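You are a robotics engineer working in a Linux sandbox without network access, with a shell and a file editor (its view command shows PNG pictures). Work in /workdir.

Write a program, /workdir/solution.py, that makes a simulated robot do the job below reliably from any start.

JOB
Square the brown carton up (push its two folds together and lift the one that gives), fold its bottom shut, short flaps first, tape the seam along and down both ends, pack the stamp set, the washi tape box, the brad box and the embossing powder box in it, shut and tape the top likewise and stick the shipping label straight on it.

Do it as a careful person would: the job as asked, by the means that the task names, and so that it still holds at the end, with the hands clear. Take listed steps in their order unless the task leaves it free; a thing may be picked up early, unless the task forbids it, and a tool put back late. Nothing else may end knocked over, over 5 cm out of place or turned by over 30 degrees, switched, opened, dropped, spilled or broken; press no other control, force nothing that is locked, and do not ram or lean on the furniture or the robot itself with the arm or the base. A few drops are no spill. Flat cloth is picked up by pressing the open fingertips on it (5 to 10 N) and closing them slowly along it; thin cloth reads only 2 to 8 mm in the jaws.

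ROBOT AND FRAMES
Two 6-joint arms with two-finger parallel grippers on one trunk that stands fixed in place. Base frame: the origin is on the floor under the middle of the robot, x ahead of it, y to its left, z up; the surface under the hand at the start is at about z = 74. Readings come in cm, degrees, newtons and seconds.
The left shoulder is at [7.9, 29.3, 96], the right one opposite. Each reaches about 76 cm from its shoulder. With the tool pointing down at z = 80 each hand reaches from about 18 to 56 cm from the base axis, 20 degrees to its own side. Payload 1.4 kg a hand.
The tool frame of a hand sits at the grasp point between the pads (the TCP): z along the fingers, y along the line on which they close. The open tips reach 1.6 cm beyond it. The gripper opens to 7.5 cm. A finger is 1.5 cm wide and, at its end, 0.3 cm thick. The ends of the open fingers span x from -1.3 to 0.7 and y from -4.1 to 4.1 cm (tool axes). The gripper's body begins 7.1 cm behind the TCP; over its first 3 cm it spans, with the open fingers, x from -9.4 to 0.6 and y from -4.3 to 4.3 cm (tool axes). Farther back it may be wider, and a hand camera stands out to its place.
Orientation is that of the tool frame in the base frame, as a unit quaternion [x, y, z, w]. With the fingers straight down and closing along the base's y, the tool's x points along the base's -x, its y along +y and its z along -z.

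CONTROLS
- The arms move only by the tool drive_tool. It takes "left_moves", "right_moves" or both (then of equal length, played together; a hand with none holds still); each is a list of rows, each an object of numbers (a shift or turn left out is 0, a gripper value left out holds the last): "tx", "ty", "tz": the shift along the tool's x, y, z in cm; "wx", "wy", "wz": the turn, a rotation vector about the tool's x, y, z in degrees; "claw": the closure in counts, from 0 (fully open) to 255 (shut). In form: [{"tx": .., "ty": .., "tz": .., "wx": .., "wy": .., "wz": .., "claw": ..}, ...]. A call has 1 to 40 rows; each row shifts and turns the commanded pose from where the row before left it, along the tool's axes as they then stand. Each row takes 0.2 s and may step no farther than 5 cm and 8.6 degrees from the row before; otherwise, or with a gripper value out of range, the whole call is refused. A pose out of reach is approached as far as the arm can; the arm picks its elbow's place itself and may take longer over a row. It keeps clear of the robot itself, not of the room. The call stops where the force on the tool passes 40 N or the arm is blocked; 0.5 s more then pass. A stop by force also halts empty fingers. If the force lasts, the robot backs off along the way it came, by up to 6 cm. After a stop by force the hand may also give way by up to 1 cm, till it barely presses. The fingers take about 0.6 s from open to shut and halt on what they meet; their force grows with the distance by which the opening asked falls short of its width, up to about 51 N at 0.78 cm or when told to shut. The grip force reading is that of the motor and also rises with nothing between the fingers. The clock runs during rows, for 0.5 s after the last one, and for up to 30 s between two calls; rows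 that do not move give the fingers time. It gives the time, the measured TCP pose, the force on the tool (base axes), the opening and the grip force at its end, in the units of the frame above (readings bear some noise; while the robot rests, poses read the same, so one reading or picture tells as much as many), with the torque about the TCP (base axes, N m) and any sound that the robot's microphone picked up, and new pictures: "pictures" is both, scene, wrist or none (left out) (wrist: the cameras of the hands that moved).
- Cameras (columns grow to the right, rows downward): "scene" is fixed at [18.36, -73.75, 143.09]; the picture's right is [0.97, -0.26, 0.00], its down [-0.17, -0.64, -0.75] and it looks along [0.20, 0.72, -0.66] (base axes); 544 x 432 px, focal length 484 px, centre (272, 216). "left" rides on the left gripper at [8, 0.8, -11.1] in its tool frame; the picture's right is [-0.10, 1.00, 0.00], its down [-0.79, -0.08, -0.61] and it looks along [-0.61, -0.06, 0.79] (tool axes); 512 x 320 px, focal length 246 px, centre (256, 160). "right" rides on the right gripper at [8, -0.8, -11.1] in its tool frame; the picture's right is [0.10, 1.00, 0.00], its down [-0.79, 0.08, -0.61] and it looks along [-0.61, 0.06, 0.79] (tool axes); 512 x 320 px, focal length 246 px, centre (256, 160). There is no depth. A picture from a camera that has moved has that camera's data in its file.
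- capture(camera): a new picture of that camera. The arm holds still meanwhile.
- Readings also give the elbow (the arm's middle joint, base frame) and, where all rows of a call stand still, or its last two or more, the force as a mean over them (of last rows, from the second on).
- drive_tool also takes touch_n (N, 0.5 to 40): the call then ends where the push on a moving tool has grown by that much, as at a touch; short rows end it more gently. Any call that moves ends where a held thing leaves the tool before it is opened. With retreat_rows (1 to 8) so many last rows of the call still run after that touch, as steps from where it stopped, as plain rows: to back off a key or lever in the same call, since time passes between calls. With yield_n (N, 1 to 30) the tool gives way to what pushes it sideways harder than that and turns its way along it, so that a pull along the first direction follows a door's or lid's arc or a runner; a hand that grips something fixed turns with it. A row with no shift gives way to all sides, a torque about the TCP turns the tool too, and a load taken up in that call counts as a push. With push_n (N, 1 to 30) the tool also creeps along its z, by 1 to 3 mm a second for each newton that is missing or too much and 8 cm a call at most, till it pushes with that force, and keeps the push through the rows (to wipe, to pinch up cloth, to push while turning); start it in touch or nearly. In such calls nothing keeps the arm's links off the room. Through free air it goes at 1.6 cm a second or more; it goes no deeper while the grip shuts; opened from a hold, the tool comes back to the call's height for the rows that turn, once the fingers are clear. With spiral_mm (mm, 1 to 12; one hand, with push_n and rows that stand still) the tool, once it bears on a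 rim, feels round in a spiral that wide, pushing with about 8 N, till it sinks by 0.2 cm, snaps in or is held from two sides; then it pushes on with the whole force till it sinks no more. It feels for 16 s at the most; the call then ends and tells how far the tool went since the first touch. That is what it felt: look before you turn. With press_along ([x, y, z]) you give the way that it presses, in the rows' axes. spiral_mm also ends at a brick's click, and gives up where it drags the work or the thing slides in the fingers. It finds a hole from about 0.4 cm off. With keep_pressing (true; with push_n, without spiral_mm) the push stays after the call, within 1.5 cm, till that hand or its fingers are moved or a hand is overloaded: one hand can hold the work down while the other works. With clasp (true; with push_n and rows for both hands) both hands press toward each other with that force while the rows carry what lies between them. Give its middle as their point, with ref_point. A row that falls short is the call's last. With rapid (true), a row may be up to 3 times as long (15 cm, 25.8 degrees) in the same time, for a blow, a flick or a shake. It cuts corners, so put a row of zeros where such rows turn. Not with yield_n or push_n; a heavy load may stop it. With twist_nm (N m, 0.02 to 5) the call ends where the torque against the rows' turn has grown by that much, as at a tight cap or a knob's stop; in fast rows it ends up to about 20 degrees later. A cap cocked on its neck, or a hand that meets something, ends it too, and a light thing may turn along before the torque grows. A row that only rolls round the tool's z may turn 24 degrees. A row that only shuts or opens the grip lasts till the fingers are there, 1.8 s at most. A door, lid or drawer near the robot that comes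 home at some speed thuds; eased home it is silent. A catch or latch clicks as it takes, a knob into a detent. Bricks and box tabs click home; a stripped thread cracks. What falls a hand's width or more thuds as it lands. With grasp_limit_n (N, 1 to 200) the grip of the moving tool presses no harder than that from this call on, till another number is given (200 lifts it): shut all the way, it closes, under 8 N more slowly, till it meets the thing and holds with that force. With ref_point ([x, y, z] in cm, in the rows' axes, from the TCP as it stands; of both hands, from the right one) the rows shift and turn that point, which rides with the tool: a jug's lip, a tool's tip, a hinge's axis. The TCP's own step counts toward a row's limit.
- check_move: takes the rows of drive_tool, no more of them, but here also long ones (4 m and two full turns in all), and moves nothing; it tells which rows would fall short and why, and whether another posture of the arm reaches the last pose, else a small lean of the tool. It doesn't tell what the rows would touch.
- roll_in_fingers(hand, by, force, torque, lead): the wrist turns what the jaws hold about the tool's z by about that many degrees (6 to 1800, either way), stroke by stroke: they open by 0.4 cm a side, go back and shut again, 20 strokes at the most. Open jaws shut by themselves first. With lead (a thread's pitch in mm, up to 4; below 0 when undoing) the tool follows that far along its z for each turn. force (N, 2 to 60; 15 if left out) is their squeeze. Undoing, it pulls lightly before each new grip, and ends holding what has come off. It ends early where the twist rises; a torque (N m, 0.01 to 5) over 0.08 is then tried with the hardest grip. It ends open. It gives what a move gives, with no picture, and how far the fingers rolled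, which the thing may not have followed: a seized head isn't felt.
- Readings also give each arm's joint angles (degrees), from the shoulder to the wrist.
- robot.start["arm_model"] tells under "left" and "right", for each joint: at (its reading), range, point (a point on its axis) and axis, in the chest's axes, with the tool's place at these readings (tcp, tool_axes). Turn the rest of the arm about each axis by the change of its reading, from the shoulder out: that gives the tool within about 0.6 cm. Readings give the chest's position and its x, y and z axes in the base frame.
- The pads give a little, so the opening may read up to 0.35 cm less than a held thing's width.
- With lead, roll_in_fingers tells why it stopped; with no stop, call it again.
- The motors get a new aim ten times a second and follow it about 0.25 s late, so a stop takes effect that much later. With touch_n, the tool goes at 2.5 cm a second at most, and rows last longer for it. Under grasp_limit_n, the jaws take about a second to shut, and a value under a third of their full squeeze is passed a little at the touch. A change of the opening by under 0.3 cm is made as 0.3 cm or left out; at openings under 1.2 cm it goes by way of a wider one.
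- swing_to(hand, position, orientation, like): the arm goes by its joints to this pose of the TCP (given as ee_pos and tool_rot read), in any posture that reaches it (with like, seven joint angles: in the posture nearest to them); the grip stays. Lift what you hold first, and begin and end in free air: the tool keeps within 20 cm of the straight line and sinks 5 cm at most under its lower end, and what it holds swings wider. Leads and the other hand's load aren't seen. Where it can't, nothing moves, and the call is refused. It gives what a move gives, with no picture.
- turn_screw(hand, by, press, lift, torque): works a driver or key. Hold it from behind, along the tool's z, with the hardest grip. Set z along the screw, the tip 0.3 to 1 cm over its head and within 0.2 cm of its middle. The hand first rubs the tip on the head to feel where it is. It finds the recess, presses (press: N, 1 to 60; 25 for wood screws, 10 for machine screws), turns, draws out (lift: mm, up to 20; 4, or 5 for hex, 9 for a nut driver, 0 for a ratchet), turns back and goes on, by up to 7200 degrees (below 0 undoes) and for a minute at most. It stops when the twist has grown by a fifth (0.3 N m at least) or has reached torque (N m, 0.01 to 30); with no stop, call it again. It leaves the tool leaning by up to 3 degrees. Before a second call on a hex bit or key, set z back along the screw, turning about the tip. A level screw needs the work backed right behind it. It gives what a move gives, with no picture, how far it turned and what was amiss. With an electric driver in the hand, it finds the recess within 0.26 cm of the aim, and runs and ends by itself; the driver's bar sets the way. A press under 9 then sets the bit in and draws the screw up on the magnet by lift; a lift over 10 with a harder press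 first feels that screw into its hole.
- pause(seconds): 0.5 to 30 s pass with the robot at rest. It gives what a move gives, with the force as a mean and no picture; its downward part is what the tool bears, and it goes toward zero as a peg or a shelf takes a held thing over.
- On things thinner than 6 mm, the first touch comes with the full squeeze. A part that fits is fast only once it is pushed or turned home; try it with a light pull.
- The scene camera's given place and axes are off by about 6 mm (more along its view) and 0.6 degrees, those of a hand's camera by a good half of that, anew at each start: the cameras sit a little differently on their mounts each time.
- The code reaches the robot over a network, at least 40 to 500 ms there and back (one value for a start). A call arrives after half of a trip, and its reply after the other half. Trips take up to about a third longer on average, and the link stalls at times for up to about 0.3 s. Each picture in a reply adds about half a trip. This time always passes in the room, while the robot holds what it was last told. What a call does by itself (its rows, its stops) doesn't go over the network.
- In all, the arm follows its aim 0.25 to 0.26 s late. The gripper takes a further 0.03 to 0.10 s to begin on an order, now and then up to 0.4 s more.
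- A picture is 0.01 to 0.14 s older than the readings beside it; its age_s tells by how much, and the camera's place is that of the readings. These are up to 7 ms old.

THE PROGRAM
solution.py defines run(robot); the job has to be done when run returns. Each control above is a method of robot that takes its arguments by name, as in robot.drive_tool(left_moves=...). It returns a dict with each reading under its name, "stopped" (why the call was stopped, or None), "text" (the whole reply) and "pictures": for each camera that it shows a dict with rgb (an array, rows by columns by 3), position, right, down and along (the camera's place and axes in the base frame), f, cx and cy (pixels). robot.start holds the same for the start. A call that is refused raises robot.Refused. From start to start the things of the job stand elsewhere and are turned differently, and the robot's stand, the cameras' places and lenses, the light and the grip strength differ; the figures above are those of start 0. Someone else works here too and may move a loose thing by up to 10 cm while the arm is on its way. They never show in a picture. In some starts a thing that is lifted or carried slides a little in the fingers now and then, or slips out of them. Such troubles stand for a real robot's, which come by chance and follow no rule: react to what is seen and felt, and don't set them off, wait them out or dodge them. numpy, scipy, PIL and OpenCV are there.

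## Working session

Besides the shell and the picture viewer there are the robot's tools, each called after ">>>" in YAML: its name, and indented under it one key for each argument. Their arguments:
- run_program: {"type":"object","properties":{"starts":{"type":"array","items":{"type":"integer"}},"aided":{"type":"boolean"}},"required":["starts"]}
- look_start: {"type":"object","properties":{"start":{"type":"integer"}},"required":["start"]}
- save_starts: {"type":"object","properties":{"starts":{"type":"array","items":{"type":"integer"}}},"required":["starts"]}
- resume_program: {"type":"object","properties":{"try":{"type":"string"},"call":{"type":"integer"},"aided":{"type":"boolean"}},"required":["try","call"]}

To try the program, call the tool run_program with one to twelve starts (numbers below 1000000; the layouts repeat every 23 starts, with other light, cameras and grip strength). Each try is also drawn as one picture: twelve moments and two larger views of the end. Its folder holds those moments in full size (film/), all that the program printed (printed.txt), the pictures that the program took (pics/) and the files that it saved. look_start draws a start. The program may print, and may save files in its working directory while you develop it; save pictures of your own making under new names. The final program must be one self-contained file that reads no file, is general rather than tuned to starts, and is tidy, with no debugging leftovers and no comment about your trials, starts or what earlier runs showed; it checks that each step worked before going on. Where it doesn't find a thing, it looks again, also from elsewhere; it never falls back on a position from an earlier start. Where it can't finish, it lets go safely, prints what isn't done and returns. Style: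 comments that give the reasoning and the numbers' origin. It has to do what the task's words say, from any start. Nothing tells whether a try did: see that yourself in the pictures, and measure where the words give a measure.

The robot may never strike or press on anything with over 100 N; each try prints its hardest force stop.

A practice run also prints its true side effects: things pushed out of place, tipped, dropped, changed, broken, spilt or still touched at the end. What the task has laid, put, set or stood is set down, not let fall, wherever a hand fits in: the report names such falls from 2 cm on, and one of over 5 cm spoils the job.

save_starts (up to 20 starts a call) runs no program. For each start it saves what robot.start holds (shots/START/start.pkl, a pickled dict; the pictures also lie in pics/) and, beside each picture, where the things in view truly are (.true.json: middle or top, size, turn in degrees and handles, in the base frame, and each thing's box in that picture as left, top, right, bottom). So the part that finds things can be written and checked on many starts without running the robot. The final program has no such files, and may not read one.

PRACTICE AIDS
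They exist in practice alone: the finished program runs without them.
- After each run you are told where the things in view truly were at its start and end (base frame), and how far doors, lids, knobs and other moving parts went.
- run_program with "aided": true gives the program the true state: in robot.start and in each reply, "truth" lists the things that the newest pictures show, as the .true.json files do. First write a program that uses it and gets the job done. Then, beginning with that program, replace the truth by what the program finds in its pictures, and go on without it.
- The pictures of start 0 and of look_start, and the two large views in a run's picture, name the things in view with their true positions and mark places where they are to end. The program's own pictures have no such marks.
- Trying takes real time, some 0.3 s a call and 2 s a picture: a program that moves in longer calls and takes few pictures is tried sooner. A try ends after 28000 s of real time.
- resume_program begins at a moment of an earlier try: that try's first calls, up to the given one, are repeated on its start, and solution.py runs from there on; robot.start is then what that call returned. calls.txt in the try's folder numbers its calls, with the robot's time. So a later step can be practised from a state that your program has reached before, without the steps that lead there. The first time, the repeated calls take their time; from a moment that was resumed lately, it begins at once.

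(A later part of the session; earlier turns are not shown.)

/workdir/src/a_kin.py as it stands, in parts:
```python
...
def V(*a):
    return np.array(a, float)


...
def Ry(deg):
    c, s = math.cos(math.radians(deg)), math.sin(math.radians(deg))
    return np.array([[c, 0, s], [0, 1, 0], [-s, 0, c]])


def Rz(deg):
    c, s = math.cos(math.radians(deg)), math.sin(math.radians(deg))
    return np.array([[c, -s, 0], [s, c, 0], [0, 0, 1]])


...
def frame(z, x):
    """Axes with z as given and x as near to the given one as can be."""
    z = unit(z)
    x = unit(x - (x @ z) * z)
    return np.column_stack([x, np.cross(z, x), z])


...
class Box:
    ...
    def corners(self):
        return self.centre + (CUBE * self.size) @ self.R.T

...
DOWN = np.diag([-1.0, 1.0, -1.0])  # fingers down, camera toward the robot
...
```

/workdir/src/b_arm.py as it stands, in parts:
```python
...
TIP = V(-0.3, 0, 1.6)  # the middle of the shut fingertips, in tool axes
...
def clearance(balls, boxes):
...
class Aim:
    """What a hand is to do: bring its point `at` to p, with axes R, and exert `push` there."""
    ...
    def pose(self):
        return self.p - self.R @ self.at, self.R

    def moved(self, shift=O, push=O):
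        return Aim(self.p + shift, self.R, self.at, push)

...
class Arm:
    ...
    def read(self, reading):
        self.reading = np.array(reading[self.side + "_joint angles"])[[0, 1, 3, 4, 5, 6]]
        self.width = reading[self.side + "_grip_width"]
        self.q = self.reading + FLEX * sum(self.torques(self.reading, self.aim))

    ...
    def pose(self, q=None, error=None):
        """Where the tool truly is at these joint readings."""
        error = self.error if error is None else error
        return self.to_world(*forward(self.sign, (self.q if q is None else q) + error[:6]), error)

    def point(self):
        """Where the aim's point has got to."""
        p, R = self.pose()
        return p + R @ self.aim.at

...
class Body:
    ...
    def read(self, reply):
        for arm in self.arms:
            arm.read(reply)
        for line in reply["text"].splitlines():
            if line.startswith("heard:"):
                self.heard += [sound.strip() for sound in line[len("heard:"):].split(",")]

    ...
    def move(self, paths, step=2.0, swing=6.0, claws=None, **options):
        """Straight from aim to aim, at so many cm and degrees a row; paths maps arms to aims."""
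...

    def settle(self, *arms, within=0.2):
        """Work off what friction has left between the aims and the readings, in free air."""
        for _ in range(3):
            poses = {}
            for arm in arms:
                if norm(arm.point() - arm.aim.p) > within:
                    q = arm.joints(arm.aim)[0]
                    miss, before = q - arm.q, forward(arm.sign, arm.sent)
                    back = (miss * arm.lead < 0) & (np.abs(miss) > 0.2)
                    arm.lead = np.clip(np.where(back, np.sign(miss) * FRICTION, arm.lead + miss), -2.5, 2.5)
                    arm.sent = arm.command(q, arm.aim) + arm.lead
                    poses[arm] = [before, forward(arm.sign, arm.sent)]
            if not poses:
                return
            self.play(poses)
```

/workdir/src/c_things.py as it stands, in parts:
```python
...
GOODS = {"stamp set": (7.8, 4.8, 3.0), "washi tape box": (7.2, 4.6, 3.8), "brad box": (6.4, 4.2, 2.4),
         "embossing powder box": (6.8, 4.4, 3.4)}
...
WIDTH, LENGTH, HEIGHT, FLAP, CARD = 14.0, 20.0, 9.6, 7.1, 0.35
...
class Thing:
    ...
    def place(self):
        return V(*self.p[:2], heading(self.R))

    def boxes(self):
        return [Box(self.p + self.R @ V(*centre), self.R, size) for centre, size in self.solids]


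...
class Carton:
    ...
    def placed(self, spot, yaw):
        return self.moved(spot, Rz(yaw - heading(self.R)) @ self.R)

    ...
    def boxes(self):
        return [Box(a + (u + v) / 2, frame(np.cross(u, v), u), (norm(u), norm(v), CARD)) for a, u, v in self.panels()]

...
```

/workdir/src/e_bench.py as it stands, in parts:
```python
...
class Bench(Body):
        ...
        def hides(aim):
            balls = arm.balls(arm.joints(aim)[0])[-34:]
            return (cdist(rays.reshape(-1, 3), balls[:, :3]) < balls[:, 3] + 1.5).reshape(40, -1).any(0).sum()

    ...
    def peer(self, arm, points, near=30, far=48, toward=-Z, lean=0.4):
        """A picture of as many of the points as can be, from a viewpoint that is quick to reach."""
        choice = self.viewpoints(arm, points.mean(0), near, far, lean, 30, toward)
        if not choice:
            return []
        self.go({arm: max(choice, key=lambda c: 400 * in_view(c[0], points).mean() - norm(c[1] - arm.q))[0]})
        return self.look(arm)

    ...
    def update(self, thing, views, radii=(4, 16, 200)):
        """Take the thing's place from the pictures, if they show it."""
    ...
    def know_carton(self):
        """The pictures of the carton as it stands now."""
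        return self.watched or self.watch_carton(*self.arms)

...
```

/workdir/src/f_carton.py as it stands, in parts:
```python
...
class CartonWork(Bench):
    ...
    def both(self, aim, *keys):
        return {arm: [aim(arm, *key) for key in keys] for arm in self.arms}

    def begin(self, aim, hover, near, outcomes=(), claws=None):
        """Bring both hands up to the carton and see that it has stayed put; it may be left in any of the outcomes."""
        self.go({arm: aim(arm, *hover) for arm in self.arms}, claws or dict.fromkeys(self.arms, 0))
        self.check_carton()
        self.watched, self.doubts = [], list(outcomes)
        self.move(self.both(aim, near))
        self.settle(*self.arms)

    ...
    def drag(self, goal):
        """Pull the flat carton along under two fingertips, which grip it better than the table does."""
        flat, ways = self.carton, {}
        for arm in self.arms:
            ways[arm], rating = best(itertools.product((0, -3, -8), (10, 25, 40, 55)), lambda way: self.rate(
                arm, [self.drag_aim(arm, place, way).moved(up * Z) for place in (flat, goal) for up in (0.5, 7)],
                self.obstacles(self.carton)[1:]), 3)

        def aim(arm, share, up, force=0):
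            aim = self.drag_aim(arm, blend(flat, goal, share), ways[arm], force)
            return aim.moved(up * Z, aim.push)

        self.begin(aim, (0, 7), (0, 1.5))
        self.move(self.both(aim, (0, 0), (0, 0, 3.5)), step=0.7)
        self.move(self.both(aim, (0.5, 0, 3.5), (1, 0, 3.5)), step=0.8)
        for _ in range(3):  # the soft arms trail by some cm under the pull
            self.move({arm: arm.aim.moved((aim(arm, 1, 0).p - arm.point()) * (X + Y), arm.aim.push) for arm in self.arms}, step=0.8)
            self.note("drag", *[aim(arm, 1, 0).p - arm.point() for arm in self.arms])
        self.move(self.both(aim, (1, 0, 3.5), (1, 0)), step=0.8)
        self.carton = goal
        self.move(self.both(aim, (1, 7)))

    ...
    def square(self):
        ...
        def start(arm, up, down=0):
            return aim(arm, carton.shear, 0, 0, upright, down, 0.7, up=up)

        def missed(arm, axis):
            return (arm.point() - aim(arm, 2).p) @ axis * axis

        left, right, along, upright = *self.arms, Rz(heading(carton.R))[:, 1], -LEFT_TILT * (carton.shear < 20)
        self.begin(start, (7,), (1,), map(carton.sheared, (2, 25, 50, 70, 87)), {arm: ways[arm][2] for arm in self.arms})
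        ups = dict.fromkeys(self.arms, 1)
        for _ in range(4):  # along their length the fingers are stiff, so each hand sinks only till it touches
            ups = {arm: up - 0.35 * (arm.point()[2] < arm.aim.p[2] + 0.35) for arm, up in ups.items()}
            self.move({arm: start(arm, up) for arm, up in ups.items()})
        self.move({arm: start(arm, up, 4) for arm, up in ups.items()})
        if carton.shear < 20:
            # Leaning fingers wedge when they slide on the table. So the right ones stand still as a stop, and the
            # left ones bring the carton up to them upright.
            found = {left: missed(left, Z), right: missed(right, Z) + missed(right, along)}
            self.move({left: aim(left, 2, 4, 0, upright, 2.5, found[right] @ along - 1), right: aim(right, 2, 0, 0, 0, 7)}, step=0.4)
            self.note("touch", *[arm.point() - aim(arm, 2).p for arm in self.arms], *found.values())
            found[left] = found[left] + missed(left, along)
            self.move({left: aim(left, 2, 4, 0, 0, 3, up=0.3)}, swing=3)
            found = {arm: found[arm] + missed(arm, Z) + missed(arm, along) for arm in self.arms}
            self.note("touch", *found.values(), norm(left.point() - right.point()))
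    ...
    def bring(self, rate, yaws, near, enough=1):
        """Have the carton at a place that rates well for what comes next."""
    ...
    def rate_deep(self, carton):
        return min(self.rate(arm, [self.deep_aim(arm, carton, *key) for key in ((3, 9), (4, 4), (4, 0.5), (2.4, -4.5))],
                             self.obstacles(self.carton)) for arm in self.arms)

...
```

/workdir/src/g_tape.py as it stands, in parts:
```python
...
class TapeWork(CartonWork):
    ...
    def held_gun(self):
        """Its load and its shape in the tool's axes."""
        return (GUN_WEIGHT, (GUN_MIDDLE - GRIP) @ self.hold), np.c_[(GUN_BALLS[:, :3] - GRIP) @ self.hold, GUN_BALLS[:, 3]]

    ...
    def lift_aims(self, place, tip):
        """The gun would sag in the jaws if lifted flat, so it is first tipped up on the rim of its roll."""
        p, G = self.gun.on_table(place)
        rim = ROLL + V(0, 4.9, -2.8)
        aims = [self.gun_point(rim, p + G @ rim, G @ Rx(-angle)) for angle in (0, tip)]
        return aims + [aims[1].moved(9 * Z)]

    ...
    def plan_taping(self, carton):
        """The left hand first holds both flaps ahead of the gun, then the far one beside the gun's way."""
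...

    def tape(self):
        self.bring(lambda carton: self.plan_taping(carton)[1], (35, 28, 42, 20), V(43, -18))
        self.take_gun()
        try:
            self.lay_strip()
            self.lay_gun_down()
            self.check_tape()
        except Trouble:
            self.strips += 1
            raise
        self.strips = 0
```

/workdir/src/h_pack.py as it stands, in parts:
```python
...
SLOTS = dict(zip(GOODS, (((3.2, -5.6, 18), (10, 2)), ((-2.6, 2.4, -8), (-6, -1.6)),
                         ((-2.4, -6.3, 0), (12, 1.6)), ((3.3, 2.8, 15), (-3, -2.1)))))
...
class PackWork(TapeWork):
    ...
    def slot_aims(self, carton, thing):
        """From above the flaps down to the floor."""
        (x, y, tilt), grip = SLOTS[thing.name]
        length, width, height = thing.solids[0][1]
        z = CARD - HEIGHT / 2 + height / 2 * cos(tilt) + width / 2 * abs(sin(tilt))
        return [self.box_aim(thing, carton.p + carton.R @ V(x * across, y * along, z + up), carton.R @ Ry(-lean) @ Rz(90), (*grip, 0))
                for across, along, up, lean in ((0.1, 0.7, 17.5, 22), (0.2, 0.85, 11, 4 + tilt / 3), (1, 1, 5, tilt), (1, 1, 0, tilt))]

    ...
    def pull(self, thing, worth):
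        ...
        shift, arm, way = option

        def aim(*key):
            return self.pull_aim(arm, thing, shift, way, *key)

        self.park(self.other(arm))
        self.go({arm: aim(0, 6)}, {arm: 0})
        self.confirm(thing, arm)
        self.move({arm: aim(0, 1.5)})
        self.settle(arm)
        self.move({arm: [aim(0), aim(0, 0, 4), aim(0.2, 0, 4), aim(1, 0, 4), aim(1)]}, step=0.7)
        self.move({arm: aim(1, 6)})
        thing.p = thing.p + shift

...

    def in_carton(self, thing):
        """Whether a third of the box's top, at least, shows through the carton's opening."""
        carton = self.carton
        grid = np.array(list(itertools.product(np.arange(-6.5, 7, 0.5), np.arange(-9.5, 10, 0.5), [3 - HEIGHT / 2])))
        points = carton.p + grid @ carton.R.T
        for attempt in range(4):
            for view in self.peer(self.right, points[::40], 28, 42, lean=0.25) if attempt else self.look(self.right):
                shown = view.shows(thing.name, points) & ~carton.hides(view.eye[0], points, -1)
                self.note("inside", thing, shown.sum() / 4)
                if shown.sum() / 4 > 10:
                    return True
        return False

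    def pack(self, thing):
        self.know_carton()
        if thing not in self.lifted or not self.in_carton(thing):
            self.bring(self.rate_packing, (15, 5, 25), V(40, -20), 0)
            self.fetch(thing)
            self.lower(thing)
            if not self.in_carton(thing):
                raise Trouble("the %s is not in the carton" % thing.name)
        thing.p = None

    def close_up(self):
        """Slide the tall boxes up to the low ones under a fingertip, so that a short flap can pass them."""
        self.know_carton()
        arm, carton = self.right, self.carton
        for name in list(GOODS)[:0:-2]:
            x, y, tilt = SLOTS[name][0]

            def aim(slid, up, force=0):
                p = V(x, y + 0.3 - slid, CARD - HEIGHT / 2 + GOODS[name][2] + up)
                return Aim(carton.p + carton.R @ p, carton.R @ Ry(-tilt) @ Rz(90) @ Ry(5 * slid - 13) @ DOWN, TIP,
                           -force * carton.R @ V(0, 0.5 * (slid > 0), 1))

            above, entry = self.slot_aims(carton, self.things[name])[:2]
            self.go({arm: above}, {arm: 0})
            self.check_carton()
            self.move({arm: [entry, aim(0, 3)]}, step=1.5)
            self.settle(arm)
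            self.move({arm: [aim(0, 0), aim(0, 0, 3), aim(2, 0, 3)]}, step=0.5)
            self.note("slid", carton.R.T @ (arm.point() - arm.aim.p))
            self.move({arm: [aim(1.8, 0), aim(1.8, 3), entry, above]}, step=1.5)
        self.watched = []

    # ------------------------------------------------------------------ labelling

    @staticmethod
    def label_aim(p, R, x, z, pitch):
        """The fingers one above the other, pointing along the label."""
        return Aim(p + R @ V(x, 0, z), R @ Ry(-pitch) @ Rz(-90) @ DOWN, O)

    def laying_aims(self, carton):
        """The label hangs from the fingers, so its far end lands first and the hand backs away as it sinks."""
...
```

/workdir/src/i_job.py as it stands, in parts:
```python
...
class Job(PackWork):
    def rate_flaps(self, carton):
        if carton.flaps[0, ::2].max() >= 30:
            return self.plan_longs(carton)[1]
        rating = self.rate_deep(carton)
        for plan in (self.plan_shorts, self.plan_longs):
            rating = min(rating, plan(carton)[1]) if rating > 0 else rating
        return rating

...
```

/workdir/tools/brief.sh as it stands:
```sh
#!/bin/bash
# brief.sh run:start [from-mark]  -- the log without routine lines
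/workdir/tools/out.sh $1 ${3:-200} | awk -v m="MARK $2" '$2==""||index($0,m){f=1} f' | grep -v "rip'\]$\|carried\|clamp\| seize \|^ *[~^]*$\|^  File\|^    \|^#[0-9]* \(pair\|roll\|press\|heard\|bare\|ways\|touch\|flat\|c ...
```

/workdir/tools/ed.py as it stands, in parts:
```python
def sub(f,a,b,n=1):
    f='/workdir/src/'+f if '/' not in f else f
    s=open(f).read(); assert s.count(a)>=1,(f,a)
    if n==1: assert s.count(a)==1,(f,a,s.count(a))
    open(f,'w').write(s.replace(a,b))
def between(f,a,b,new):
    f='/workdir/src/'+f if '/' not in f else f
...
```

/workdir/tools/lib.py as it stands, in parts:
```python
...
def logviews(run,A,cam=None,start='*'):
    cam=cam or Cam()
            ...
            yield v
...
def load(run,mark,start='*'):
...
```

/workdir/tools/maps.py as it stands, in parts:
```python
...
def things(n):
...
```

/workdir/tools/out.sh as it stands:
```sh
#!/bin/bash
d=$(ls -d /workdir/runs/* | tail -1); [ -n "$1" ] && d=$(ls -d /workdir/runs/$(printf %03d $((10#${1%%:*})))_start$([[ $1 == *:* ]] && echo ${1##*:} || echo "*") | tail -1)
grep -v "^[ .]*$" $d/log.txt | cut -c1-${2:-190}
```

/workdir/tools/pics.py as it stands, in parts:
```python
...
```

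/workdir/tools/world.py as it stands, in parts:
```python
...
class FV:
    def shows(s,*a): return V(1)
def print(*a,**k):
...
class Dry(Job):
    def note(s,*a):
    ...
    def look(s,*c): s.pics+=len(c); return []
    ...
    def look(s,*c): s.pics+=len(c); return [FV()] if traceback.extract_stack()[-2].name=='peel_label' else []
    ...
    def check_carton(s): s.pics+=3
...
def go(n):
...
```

```bash
cd /workdir && tools/brief.sh 107:6 shut2 | cut -c1-150 | head -40; sed -n 1,40p tools/lib.py; cat tools/world.py
```

```text
MARK shut2 713 t 1620.1
#713 bring -0.23 C(42,-22,35 s90) 2.8 
#731 watch C(42.2,-21.9,33.7 s90) 0.42 [54 93 54 87] true(41.8,-21.4,79,33.1) s88 b:90/90/90/90 t:93/89/53/53
#752 watch C(41.3,-19.8,27.2 s90) 0.38 [54 93 54 87] true(41.3,-19.9,79,26.8) s88 b:90/90/90/90 t:92/88/53/53
#752 gun -0.25 1.9 3 lateral error 0.35
Trying again: no room for the tape gun
#765 watch C(41.7,-20.5,26.5 s90) 0.36 [54 93 54 87] true(41.3,-19.9,79,26.8) s88 b:90/90/90/90 t:92/88/53/53
#765 bring -0.7 C(42,-22,35 s90) 2.8 
#784 watch C(42,-22.1,32.7 s90) 0.39 [54 93 54 87] true(41.6,-21.5,79,32.6) s88 b:90/90/90/90 t:92/88/53/53
#804 watch C(41.1,-20,26.5 s90) 0.34 [54 93 54 87] true(41.2,-20.1,79,26.6) s88 b:90/90/90/90 t:92/88/53/52
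#804 gun -0.62 1.9 3 lateral error -0.03
Trying again: no room for the tape gun
#817 watch C(41.5,-20.6,26.6 s90) 0.33 [54 93 54 87] true(41.2,-20.1,79,26.6) s88 b:90/90/90/90 t:92/88/53/52
#817 bring -0.72 C(42,-22,35 s90) 2.8 
#835 watch C(42,-21.9,32.9 s90) 0.39 [54 93 54 87] true(41.7,-21.4,79,32.8) s88 b:90/90/90/90 t:92/88/52/52
#855 watch C(41.3,-20.2,28.2 s90) 0.41 [54 93 54 87] true(41.4,-20.3,79,27.6) s88 b:90/90/90/90 t:92/88/52/52
#855 gun -0.5 2 3 lateral error 0.27
Trying again: no room for the tape gun
#868 watch C(41.8,-20.6,28.6 s90) 0.31 [54 93 54 87] true(41.4,-20.2,79,27.2) s88 b:90/90/90/90 t:92/88/52/52
#868 bring -0.54 C(42,-22,35 s90) 2.8 
#884 watch C(41.9,-21.9,32.5 s90) 0.38 [54 93 54 87] true(41.5,-21.5,79,32.1) s88 b:90/90/90/90 t:92/88/52/52
#904 watch C(41.2,-20.5,29 s90) 0.33 [54 93 54 87] true(41.4,-20.5,79,27.8) s88 b:90/90/90/90 t:92/88/52/52
#904 gun -1.5 1.9 3 lateral error 0.12
ll last):
<run_path>.Trouble: no room for the tape gun
import glob,pickle,os,json
_s=''.join(open(f).read() for f in sorted(glob.glob('/workdir/src/[a-z]_*.py')))+open('/workdir/src/dev.py').read()
exec(compile(_s.replace("LOG = open('log.txt', 'w', buffering=1)",'LOG=None'),'sol','exec'))
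CAL13 = dict(left=[-0.01, -0.3, 1.18, 4.31, -0.23, -1.44, 0.42, -1.06, 0.0, 2.13, -0.26, -0.65, 0.01, 0.31, -0.09, -0.12, 0.24, -0.33],
 right=[-0.67, 1.7, 0.36, -6.15, -0.88, 1.88, -0.19, -2.0, -0.01, -3.01, -0.25, -0.1, 0.25, -0.13, -0.06, -0.1, 0.18, 0.11])
def arms(cal=None,n=13):
    st=pickle.load(open(f'/workdir/shots/{n}/start.pkl','rb')); A=[Arm(s,st) for s in SIDES]
    if cal:
        for a in A: a.error=V(*cal[a.side])
    return A
class Cam:
    def __init__(s): s.error=np.zeros(6)
def logviews(run,A,cam=None,start='*'):
    cam=cam or Cam()
    for e in pickle.load(open(glob.glob(f'/workdir/runs/{int(run):03d}_start{start}/log.pkl')[0],'rb')):
        for a in A: a.read(e['last'])
        for k,p in e['pictures'].items():
            v=View(dict(p,rgb=cv2.imdecode(p['rgb'],1)),dict(left=A[0],right=A[1],scene=cam)[k],A); v.n,v.cam,v.truth=e['n'],k,{t['name']:t for t in e['truth'] or []}
            yield v
def draw(v,pieces=(),things=(),s=1.0,text=''):
    im=v.rgb[...,::-1].copy(); im[v.hidden>0]=im[v.hidden>0]//2+np.array([60,0,0],'u1')
    im=cv2.resize(im,None,fx=s,fy=s,interpolation=cv2.INTER_CUBIC if s>1 else cv2.INTER_AREA)
    P=lambda p: np.round(((v.project(p)+.5)*s-.5)*16).astype(int)
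    for e in pieces: a,b=P(np.array([e[0]*.8+e[1]*.2,e[0]*.2+e[1]*.8])); cv2.line(im,tuple(a.tolist()),tuple(b.tolist()),(255,255,0),1,cv2.LINE_AA,4)
    for t in things:
        for c,pts in t.parts:
            if t.p is not None and v.depth(t.p)>5: cv2.polylines(im,[cv2.convexHull(P(t.p+pts@t.R.T).astype('i4'))],True,(255,255,0),1,cv2.LINE_AA,4)
    cv2.putText(im,text,(3,12),0,.42,(0,255,255),1); return im
def sheet(ims,cols=3,out='/workdir/v/a.png'):
    h=max(i.shape[0] for i in ims); w=max(i.shape[1] for i in ims); M=np.zeros(((len(ims)+cols-1)//cols*h,cols*w,3),'u1')
    for k,i in enumerate(ims): r,c=divmod(k,cols); M[r*h:r*h+i.shape[0],c*w:c*w+i.shape[1]]=i
    cv2.imwrite(out,M)
def truecarton(T):
    """carton pose from truth (z = end of bottom flaps)"""
    c=lambda n:V(*T['brown carton '+n]['centre'])
    l,r=c('left wall'),c('right wall'); y=unit(l-r); z=V(*T['brown carton right wall']['axis']); z=unit(z)
    p=(l+r)/2
    if (c('left bottom flap')-p)@z<0: z=-z
    if y[1]<0: y=-y
    y=unit(y-(y@z)*z); return p,np.column_stack([np.cross(y,z),y,z])
# planning-only dry run over layouts: world.py 0-22 [from_step] [-v]
exec(open('/workdir/tools/lib.py').read())
import sys
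LAY=json.load(open('/workdir/tools/layouts.json')); VERB='-v' in sys.argv
def fmt(a):
    if isinstance(a,Carton): return 'C(%.0f,%.0f,%.0f)'%(*a.p[:2],heading(a.R))
    if isinstance(a,Thing): return a.name[:5]
    if isinstance(a,(float,np.floating)): return '%.1f'%a
    if isinstance(a,np.ndarray): return str(np.round(a,1).tolist())
    if isinstance(a,(tuple,list)): return '('+' '.join(map(fmt,a))+')'
    return str(a)
SHOW=os.environ.get('SHOW','bring').split(',')
class Rb:
    def pause(s,**k): pass
class FV:
    def shows(s,*a): return V(1)
def print(*a,**k):
    if a and a[0]=='Trying again:': B.out.append('AGAIN %s'%a[1])
    else: __import__('builtins').print(*a,**k)
class Dry(Job):
    def note(s,*a):
        if a[0] in SHOW or VERB: s.out.append(' '.join(map(fmt,a)))
    def survey(s):
        L=s.L
        for k,x in L['things'].items(): t=s.things[k]; t.p,t.R=t.on_table(V(*x))
        if s.label.R[0,0]<0: s.label.R=s.label.R@Rz(180)
        s.gun.p,s.gun.R=s.gun.on_table(V(37.4+L['dx'],-46.9+L['dy'],10))
        s.carton=Carton(O,Ry(-90),2).placed(L['flat'][:2],L['flat'][2]); s.fixtures=[]
        s.near_edge=16+L['dx']
        s.fixtures=[Box(V(L['leaf'],-18.4+L['dy'],TABLE)+share*V(14.6,0,26.5)+10*X,np.eye(3),(21,43,3.4)) for share in np.linspace(.06,.95,8)]
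        s.park(*s.arms,claws=dict.fromkeys(s.arms,0))
    def look(s,*c): s.pics+=len(c); return []
    def watch(s,t,arm): s.peer(arm,t.p[None],24,38)
    def watch_carton(s,*arms,views=()):
        if not views:
            for a in arms: s.peer(a,s.carton.corners(),30,48)
        s.watched=[1]; s.doubts=[]; return []
    def pause(s,t): pass
    def measure_flaps(s): s.know_carton(); return s.carton.flaps[0,::2],s.carton.flaps[0,1::2]
    def in_carton(s,t): return True
    def bare_spots(s,*a): return 0
    def look(s,*c): s.pics+=len(c); return [FV()] if traceback.extract_stack()[-2].name=='peel_label' else []
    def roll(s,*keys,step=.5):
        y,z=Job.roll(s,*keys,step=step); s.heard.append('rip')
        if keys[-1][2]==NEAR_LEAN and z>.5 and y<-11: return y+2.6,1.6
        if y>10.5 and z>1: return 11.6,0
        return y,z
    def find_label(s,pose,spread):
        p,R=pose(O); n=s.pics; s.peer(s.right, p + s.label.parts[0][1] @ R.T, 22, 38, unit(-R[:, 2] - Z), 0.3)
        if s.pics==n: s.out.append('NO LABEL VIEW')
        return O
    def check_carton(s): s.pics+=3
    def confirm(s,t,a): s.expect=HANDLE_WIDTH if t is s.gun else 0 if t is s.label else t.solids[0][1][1]
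    def measure_gun(s,v): pass
    def drag(s,g): s.out.append('drag '+fmt(g)); Job.drag(s,g)
    def play(s,poses,claws=None,**k):
        s.calls+=1; s.rows+=len(next(iter(poses.values())))
        for arm,P in poses.items():
            m=min(min((q-Q_LOW).min(),(Q_HIGH-q).min(),8*sp) for q,sp in (inverse(arm.sign,*x) for x in P))
            if m<1.05: s.out.append('!!margin %s %.1f %s'%(arm.side,m,'.'.join(f.name for f in traceback.extract_stack()[-5:-2])))
            arm.q=arm.joints(arm.aim)[0]; arm.reading=arm.q.copy()
            if claws and arm in claws:
                arm.width=claws[arm] or s.expect*(traceback.extract_stack()[-3].name=='seize')
        r=s.room({a:a.q for a in poses},s.fixtures)
        if r<0.3: s.out.append('!!room %.1f %s'%(r,'.'.join(f.name for f in traceback.extract_stack()[-5:-2])))
def mk(n):
    global B
    r=Rb(); r.start=pickle.load(open(f'/workdir/shots/{n}/start.pkl','rb')); b=Dry(r); b.L=LAY[str(n)]; b.out=[]; b.calls=b.rows=b.pics=b.expect=0; B=b
    return b
def empty():
    b=mk(13); b.survey(); b.fixtures=[]; b.carton=None
    for t in b.things.values(): t.p=None
    return b
def grid(f,yaws,xs=range(50,29,-2),ys=range(-2,-31,-2)):
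    print('   '+'  '.join(('yaw %d'%a).ljust(len(ys)) for a in yaws),' y',ys[0],'..',ys[-1])
    for x in xs:
        print(x,'  '.join(''.join('.' if r<0 else str(int(r)) for r in (f(x,y,a) for y in ys)) for a in yaws))
def go(n):
    b=mk(n)
    t0=time.time(); ok=True
    for name,step in b.steps():
        t=time.time()
        try: b.retry(step,3)
        except Trouble as e: b.out.append('FAIL %s: %s %s'%(name,e,[f.name for f in traceback.extract_tb(e.__traceback__)[1:]])); ok=False; break
        except Exception: b.out.append(traceback.format_exc()[-260:]); ok=False; break
        if time.time()-t>8: b.out.append('%s %.0fs'%(name,time.time()-t))
        if name==STOP: break
    return '%d %s %.0fs calls %d rows %d pics %d | '%(n,'ok' if ok else 'BAD',time.time()-t0,b.calls,b.rows,b.pics)+' | '.join(dict.fromkeys(b.out))
STOP=([a for a in sys.argv[2:] if a[0]!='-']+[None])[0]
if __name__=='__main__':
    from multiprocessing import Pool
    ns=list(range(23)) if sys.argv[1]=='all' else list(map(int,sys.argv[1].split(',')))
    with Pool(2) as p:
        for o in p.imap(go,ns): print(o,flush=True)
```

```bash
cd /workdir && sed -n 40,70p tools/lib.py; python tools/pics.py 107:6 1 1 | tr ' ' '\n' | awk '{n=$0+0} n>=725 && n<=756' | tr '\n' ' '; python - <<'E'
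import pickle,numpy as np
L=pickle.load(open('/workdir/runs/107_start6/log.pkl','rb'))
for e in L:
    if 725<=e['n']<=756:
        T={t['name']:t for t in e['truth'] or []}
        s=''
        if all('brown carton %s wall'%k in T for k in ('left','right')):
            l,r=[np.array(T['brown carton %s wall'%k]['centre']) for k in ('left','right')]; s=str(np.round((l+r)/2,1))
        print(e['n'],list(e['pictures']),s,T.get('red tape gun',{}).get('centre'),T.get('red tape gun',{}).get('yaw'),e['last']['right_ee_pos'],e['last']['left_ee_pos'])
E
python tools/pics.py 107:6 3 0.9 731-752
```

```text
    y=unit(y-(y@z)*z); return p,np.column_stack([np.cross(y,z),y,z])
class R0: pass
TN={'label':'shipping label','tape gun':'red tape gun'}
def bench(run,start):
    r=R0(); r.start=pickle.load(open(f'/workdir/shots/{int(start)%23}/start.pkl','rb')); b=Bench(r)
    vs=list(logviews(run,b.arms,b.scene,start)); T={}
    for v in vs: T.update(v.truth)
    return b,vs,T
def truthplace(t,T):
    u=T[TN.get(t.name,t.name)]; return V(*u['centre'][:2],u['yaw']+90*(t.name=='label'))
def gauge(b,T):
    P=np.array([t.place()[:2] for t in b.things.values()]); Q=np.array([truthplace(t,T)[:2] for t in b.things.values()])
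    p,q=P-P.mean(0),Q-Q.mean(0); a=np.degrees(np.arctan2((p[:,0]*q[:,1]-p[:,1]*q[:,0]).sum(),(p*q).sum()))
    return (lambda x:Rz(a)@(x-V(*P.mean(0),0))+V(*Q.mean(0),0)),a
def load(run,mark,start='*'):
    exec(open('/workdir/exp/common.py').read(),globals())
    d=pickle.loads(zlib.decompress(pickle.load(open(glob.glob(f'/workdir/runs/{int(run):03d}_start{start}/marks.pkl')[0],'rb'))[mark]))
    r=R0(); r.truth=d['truth']; r.n=d['n']
    return dec(d['state'],{},r)
exec(open('/workdir/exp/common.py').read())
728l 730r 731s 733r 734s 736r 749l 751l 752s 728 ['left'] [ 41.8 -21.4  79. ] [44.0, -43.9, 76.9] 50.0 [48.53, -36.75, 84.31] [33.97, -4.55, 107.06]
730 ['right'] [ 41.8 -21.4  79. ] [44.0, -43.9, 76.9] 50.0 [35.3, -26.16, 97.63] [33.98, -4.54, 107.11]
731 ['scene'] [ 41.8 -21.4  79. ] [44.0, -43.9, 76.9] 50.0 [35.3, -26.16, 97.63] [33.98, -4.54, 107.11]
733 ['right'] [ 41.8 -21.4  79. ] [44.0, -43.9, 76.9] 50.0 [33.12, -45.4, 96.64] [34.04, -4.56, 107.23]
734 ['scene'] [ 41.8 -21.4  79. ] [44.0, -43.9, 76.9] 50.0 [33.12, -45.4, 96.64] [34.04, -4.56, 107.23]
736 ['right']  [44.0, -43.9, 76.9] 50.0 [39.34, -52.24, 86.07] [34.05, -4.54, 107.3]
749 ['left'] [ 41.3 -19.9  79. ] [56.9, -44.0, 96.8] 121.0 [57.04, -44.35, 103.5] [36.81, -14.47, 104.56]
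751 ['left'] [ 41.3 -19.9  79. ] [57.0, -44.0, 96.8] 121.0 [57.05, -44.33, 103.5] [34.14, -8.97, 103.25]
752 ['scene'] [ 41.3 -19.9  79. ] [57.0, -44.0, 96.8] 121.0 [57.05, -44.33, 103.5] [34.14, -8.97, 103.25]
```

View /workdir/v/a.png

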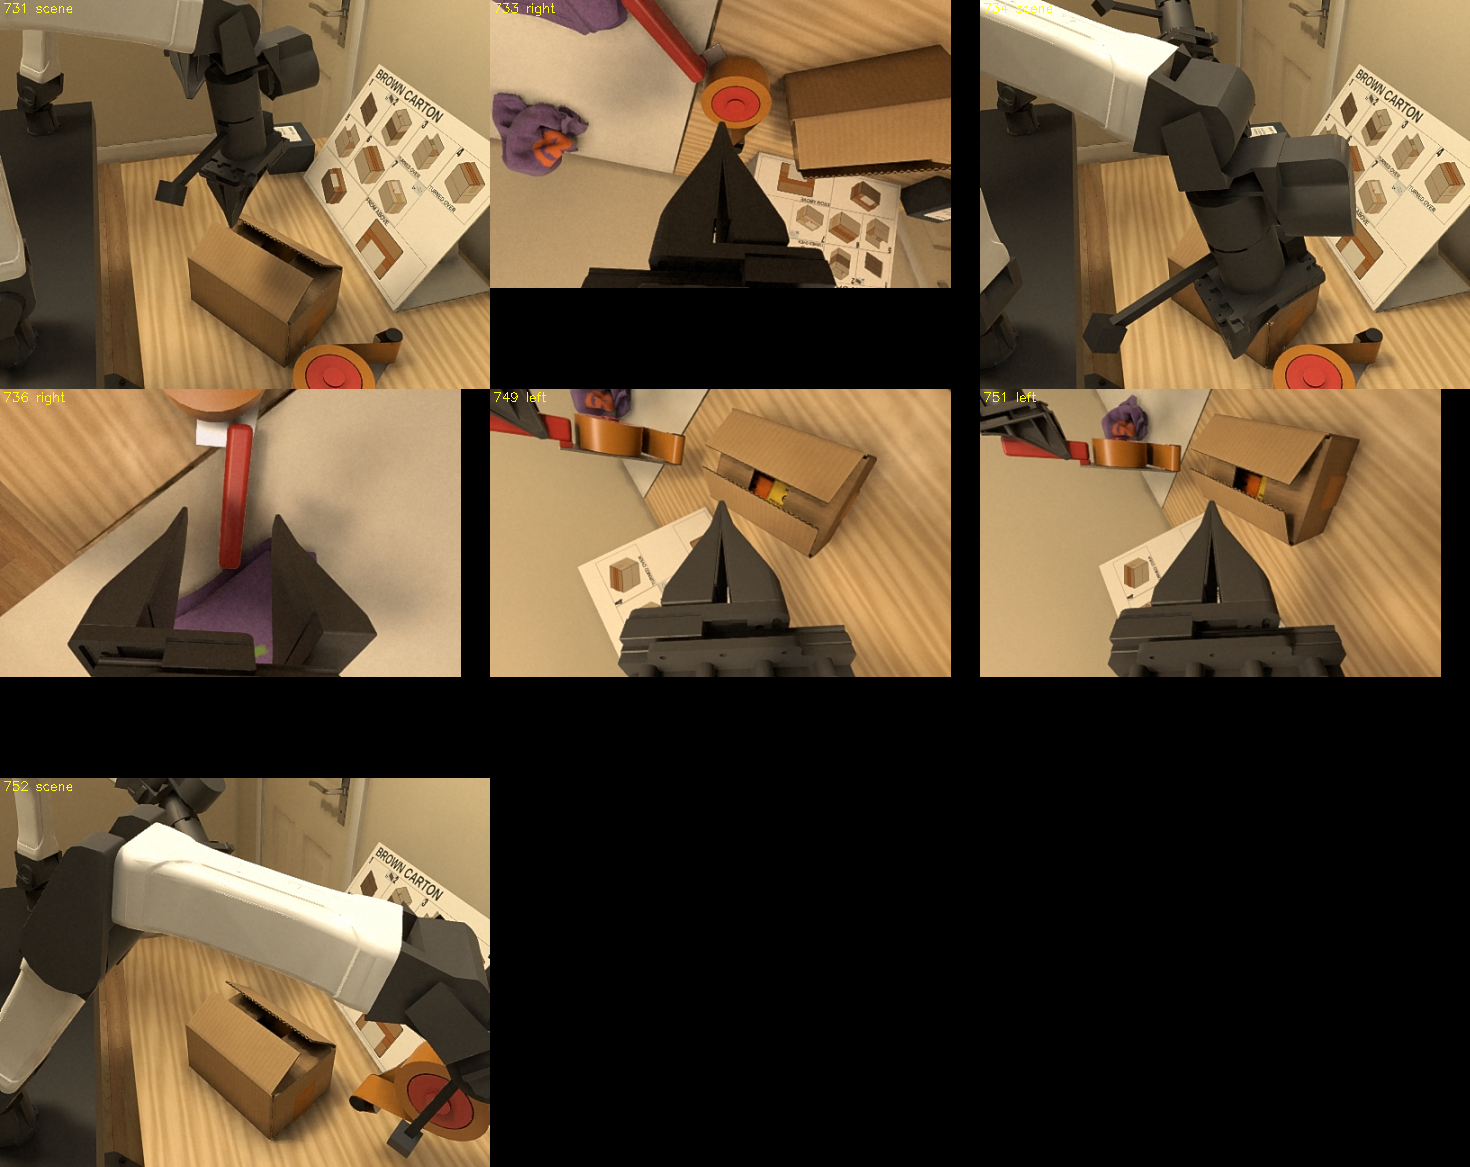

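```bash
cd /workdir && cp -r src bak/src_110 && python tools/pics.py 107:4 3 0.9 727:r 731:r 740:r; sed -n 1,110p src/d_see.py | grep -n "def \|class " ; grep -n "def shows" -A14 src/d_see.py; grep -n "def hides" -A16 src/c_things.py
```

```text
20:def colour_table():
27:def find_ridges(rgb):
39:        def beside(image, by):
51:class View:
54:    def __init__(self, picture, owner, arms):
71:    def pose(self, error):
79:    def update(self):
100:    def cover(self, mask, points):
104:    def depth(self, points):
107:    def project(self, points, eye=None):
123:    def shows(self, colour, points):
124-        """Which of the points are in view and of that colour."""
125-        pixels = self.project(points)
126-        return self.sees(pixels) & (self.colours[self.index(pixels)] == list(COLOURS).index(colour) + 1)
127-
128-    def blobs(self, colour):
129-        """The convex outlines of the patches of a colour."""
130-        if colour not in self._blobs:
131-            mask = (self.colours == list(COLOURS).index(colour) + 1).astype(np.uint8)
132-            for operation in (cv2.MORPH_CLOSE, cv2.MORPH_OPEN):
133-                mask = cv2.morphologyEx(mask, operation, np.ones((3, 3)))
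134-            contours = cv2.findContours(mask, cv2.RETR_EXTERNAL, cv2.CHAIN_APPROX_SIMPLE)[0]
135-            hulls = [(cv2.convexHull(c)[:, 0].astype(float), cv2.contourArea(c)) for c in contours]
136-            self._blobs[colour] = [hull for hull, filled in hulls if filled > max(25, 0.5 * area(hull))]
137-        return self._blobs[colour]
126:    def hides(self, eye, points, owners):
127-        """Which of the points a panel other than their own hides from the eye."""
128-        hidden = np.zeros(len(points), bool)
129-        for k, (a, u, v) in enumerate(self.panels()):
130-            normal = unit(np.cross(u, v))
131-            share = ((a - points) @ normal) / ((eye - points) @ normal + 1e-9)
132-            hits = points + share[:, None] * (eye - points) - a - (u + v) / 2
133-            inside = (np.abs(hits @ unit(u)) < norm(u) / 2 - 0.25) & (np.abs(hits @ unit(v)) < norm(v) / 2 - 0.25)
134-            hidden |= inside & (share > 0.002) & (share < 1) & (owners != k)
135-        return hidden
```

View /workdir/v/a.png

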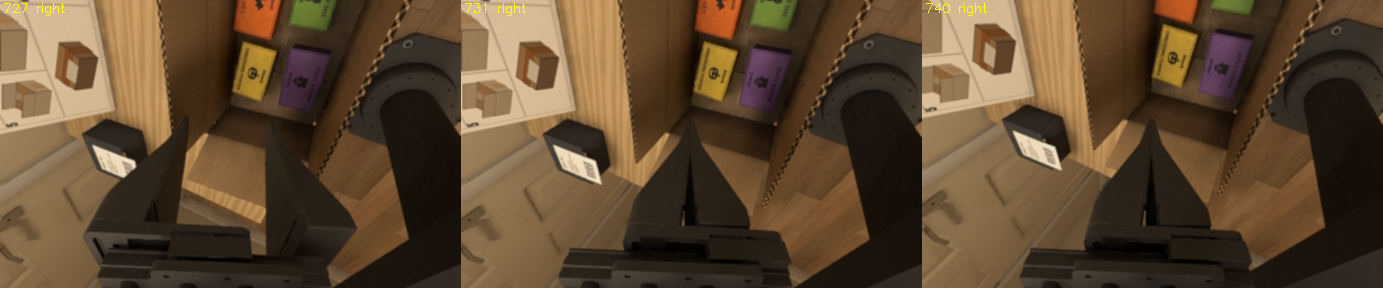

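```bash
cd /workdir && cat > /tmp/p1.py <<'E'
exec(open('tools/ed.py').read())
sub('src/b_arm.py','''    def settle(self, *arms, within=0.2):''','''    def land(self, aims, steps=6):
        """Sink from 1 cm over the aims, each hand till it is held up; gives how high over its aim that was.

        Along their length the fingers are stiff, so 3 mm decide between pressing hard and not touching.
        """
        ups = dict.fromkeys(aims, 1.0)
        for _ in range(steps):
            sinking = {arm: up - 0.35 for arm, up in ups.items() if arm.point()[2] < arm.aim.p[2] + 0.35}
            if sinking:
                ups.update(sinking)
                self.move({arm: aims[arm].moved(up * Z) for arm, up in ups.items()})
        return {arm: arm.point()[2] - aim.p[2] for arm, aim in aims.items()}

    def settle(self, *arms, within=0.2):''')
between('src/f_carton.py','''        ups = dict.fromkeys(self.arms, 1)
''','''        if carton.shear < 20:
            # Leaning''','''        self.land({arm: start(arm, 0) for arm in self.arms}, 4)
        self.move({arm: arm.aim.moved(O, start(arm, 0, 4).push) for arm in self.arms})
''')
sub('src/f_carton.py','''        flat, ways = self.carton, {}
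''','''        flat, ways, tops = self.carton, {}, dict.fromkeys(self.arms, 0)
''')
sub('src/f_carton.py','''            return aim.moved(up * Z, aim.push)

        self.begin(aim, (0, 7), (0, 1.5))
        self.move(self.both(aim, (0, 0), (0, 0, 3.5)), step=0.7)
        self.move(self.both(aim, (0.5, 0, 3.5), (1, 0, 3.5)), step=0.8)
''','''            return aim.moved((tops[arm] + up) * Z, aim.push)

        self.begin(aim, (0, 7), (0, 1))
        tops = self.land({arm: aim(arm, 0, 0) for arm in self.arms})
        self.move(self.both(aim, (0, 0, 3.5), (0.5, 0, 3.5), (1, 0, 3.5)), step=0.8)
''')
sub('src/h_pack.py','''        self.move({arm: aim(0, 1.5)})
        self.settle(arm)
        self.move({arm: [aim(0), aim(0, 0, 4), aim(0.2, 0, 4), aim(1, 0, 4), aim(1)]}, step=0.7)
''','''        self.move({arm: aim(0, 1)})
        self.settle(arm)
        top = self.land({arm: aim(0)})[arm]
        self.move({arm: [aim(0, top, 4), aim(0.2, top, 4), aim(1, top, 4), aim(1, top)]}, step=0.7)
''')
between('src/h_pack.py','''    def in_carton(self, thing):''','''    def pack(self, thing):''','''    def top_inside(self, thing, view):
        """Where the box's top shows through the opening: points 0.25 cm apart, in the carton's frame."""
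        carton, z = self.carton, CARD + 2 * thing.height - HEIGHT / 2
        grid = np.array(list(itertools.product(np.arange(-6.5, 7, 0.25), np.arange(-9.5, 10, 0.25), [z])))
        points = carton.p + grid @ carton.R.T
        return grid[view.shows(thing.name, points) & ~carton.hides(view.eye[0], points, -1)]

    def in_carton(self, thing):
        """Whether a third of the box's top (10 square cm) shows, from where the hand is or from somewhere else."""
        for attempt in range(4):
            for view in self.peer(self.right, self.carton.corners(), 28, 42, lean=0.25) if attempt else self.look(self.right):
                self.note("inside", thing, len(self.top_inside(thing, view)) / 16)
                if len(self.top_inside(thing, view)) / 16 > 10:
                    return True
        return False

''')
between('src/h_pack.py','''    def close_up(self):''','''    # ------------------------------------------------------------------ labelling''','''    def gap_between(self, tall, low, view):
        """The middle of the tall box and the gap to the low one, by their left ends, which the camera looks over."""
        tops = [self.top_inside(thing, view) for thing in (tall, low)]
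        if min(map(len, tops)) < 30:
            return V(*SLOTS[tall.name][0][:2], 0), 1.5
        end, before = (np.quantile(top[:, 1], 0.97) for top in tops)
        length = GOODS[tall.name][0]
        return V(np.median(tops[0][:, 0]), end + 0.2 - length / 2, 0), end - length - before

    def close_up(self):
        """Slide the tall boxes up to the low ones under a fingertip, so that a short flap can pass them."""
        self.know_carton()
        arm, carton, goods = self.right, self.carton, [self.things[name] for name in GOODS]
        for tall, low in ((goods[3], goods[0]), (goods[1], goods[2])):
            above, entry = self.slot_aims(carton, tall)[:2]
            self.go({arm: above}, {arm: 0})
            self.check_carton()

            def aim(slid, up, force=0):
                p = middle + V(0, 0.3 - slid, CARD + 2 * tall.height - HEIGHT / 2 + up)
                return Aim(carton.p + carton.R @ p, carton.R @ Ry(-SLOTS[tall.name][0][2]) @ Rz(90) @ Ry(5 * slid - 13) @ DOWN,
                           TIP, -force * carton.R @ V(0, 0.5 * (slid > 0), 1))

            for force in (3, 4, 5):
                middle, gap = self.gap_between(tall, low, self.look(arm)[0])
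                self.note("gap", tall, middle, gap)
                if gap < 0.5:
                    break
                far = min(gap + 0.5, 2.5)
                self.move({arm: [entry, aim(0, 3), aim(0, 1)]}, step=1.5)
                self.settle(arm)
                top = self.land({arm: aim(0, 0)})[arm]
                self.move({arm: [aim(0, top, force), aim(far, top, force)]}, step=0.5)
                self.note("slid", top, carton.R.T @ (arm.point() - arm.aim.p))
                self.move({arm: [aim(far - 0.2, top), aim(far - 0.2, 3), entry, above]}, step=1.5)
        self.watched = []

''')
sub('src/i_job.py','''        rating = self.rate_deep(carton)
        for plan in (self.plan_shorts, self.plan_longs):
''','''        rating = self.rate_deep(carton)
        for plan in [self.plan_shorts] * int(carton.flaps[0, 1::2].min() < 35) + [self.plan_longs]:
''')
sub('src/g_tape.py','''    def tape(self):
        self.bring(lambda carton: self.plan_taping(carton)[1], (35, 28, 42, 20), V(43, -18))
''','''    def rate_taping(self, carton):
        """The gun needs room on the table too: as it is tipped up, its roll swings over by its own width."""
        tipped = self.lift_aims(self.gun.place(), 70)[1]
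        p, R = tipped.pose()
        balls = self.held_gun()[1]
        rating = 2 * clearance(np.c_[p + balls[:, :3] @ R.T, balls[:, 3]], carton.boxes()) - 2
        return min(rating, self.plan_taping(carton)[1]) if rating > 0 else rating

    def tape(self):
        self.bring(self.rate_taping, (35, 28, 42, 20), V(43, -18))
''')
sub('tools/world.py','''    def in_carton(s,t): return True
''','''    def in_carton(s,t): return True
    def gap_between(s,t,l,v):
        s.gaps=getattr(s,'gaps',0)+1; return V(*SLOTS[t.name][0][:2],0), 1.5*(s.gaps%2)
    def land(s,aims,steps=6): s.move(aims); return dict.fromkeys(aims,0)
''')
sub('tools/world.py',"""[FV()] if traceback.extract_stack()[-2].name=='peel_label' else []""","""[FV()] if traceback.extract_stack()[-2].name in ('peel_label','close_up') else []""")
E
python /tmp/p1.py && cat tools/ed.py && python - <<'E'
exec(open('/workdir/tools/lib.py').read())
import builtins; print=builtins.print
for run,start,lo,hi in ((107,4,727,741),(107,1,578,594),(107,6,587,607),(107,7,577,593),(101,8,624,643)):
    b=load(run,'embos',start)
    goods=[b.things[n] for n in GOODS]
    for v in logviews(run,b.arms,b.scene,start):
        if lo<=v.n<=hi and v.cam=='right':
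            T=v.truth
            def tr(n): return next((V(*t['centre']) for k,t in T.items() if n in k),None)
            o=[]
            for tall,low,a,c in ((goods[3],goods[0],'embos','stamp'),(goods[1],goods[2],'washi','brad')):
                m,g=b.gap_between(tall,low,v)
                t=(tr(a)-tr(c))@b.carton.R[:,1]-(GOODS[tall.name][0]+GOODS[low.name][0])/2 if tr(a) is not None and tr(c) is not None else np.nan
                o.append('%s gap %.2f true %.2f'%(m[:2],g,t))
            print(run,start,v.n,*o)
b=load(107,'shut2',6)
for x,y,a in ((42,-22,35),(42,-20,35),(42,-18,35),(44,-18,35),(40,-20,35)): 
    c=b.carton.placed((x,y),a); print(x,y,a,b.rate_taping(c),b.plan_taping(c)[1])
E
```

```text
def sub(f,a,b,n=1):
    f='/workdir/src/'+f if '/' not in f else f
    s=open(f).read(); assert s.count(a)>=1,(f,a)
    if n==1: assert s.count(a)==1,(f,a,s.count(a))
    open(f,'w').write(s.replace(a,b))
def between(f,a,b,new):
    f='/workdir/src/'+f if '/' not in f else f
    s=open(f).read(); i=s.index(a); j=s.index(b,i) if b else len(s); open(f,'w').write(s[:i]+new+s[j:])
107 4 727 [3.  2.8] gap -2.69 true 1.18 [-3.25  2.1 ] gap 2.01 true 2.12
107 4 731 [3.  2.8] gap -2.55 true 1.18 [-3.25  2.1 ] gap 2.01 true 2.12
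107 4 740 [3.25 2.55] gap -4.05 true 1.08 [-3.25  2.1 ] gap 2.05 true 2.12
107 1 578 [3.25 2.3 ] gap 0.70 true 0.96 [-3.   2.1] gap 1.80 true 2.12
107 1 582 [3.25 2.3 ] gap 0.70 true 0.96 [-3.   2.1] gap 2.02 true 2.12
107 1 589 [3.   1.11] gap -0.24 true 0.07 [-3.    1.85] gap 1.80 true 2.05
107 6 587 [3.   2.05] gap -2.60 true 0.69 [-3.38  1.85] gap 1.55 true 1.80
107 6 591 [3.   2.05] gap -1.53 true 0.69 [-3.5   1.85] gap 1.55 true 1.80
107 6 600 [2.75 1.36] gap -11.74 true 0.06 [-3.5   1.85] gap 1.55 true 1.80
107 7 577 [3.5 2.3] gap 0.70 true 1.15 [-2.75  2.1 ] gap 1.55 true 1.76
107 7 581 [3.5 2.3] gap 0.89 true 1.15 [-2.75  2.1 ] gap 1.55 true 1.76
107 7 588 [3.25 1.05] gap -0.05 true 0.13 [-2.75  1.85] gap 1.55 true 1.85
101 8 624 [3.25 2.55] gap 0.95 true 1.07 [-3.25  2.1 ] gap 1.80 true 2.10
101 8 628 [3.25 2.55] gap 0.95 true 1.07 [-3.25  2.1 ] gap 1.80 true 2.10
101 8 638 [3.25 1.3 ] gap -0.05 true 0.12 [-3.25  2.1 ] gap 1.80 true 2.10
42 -22 35 -5.185328956300795 2.7619413665087933
42 -20 35 -2.482073746941665 0.66262901511028
42 -18 35 -0.9303962726382359 -0.9303962726382359
44 -18 35 -1.4997713151898822 -0.4285262851479924
40 -20 35 -0.18776800153748008 -0.1364221535332678
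```

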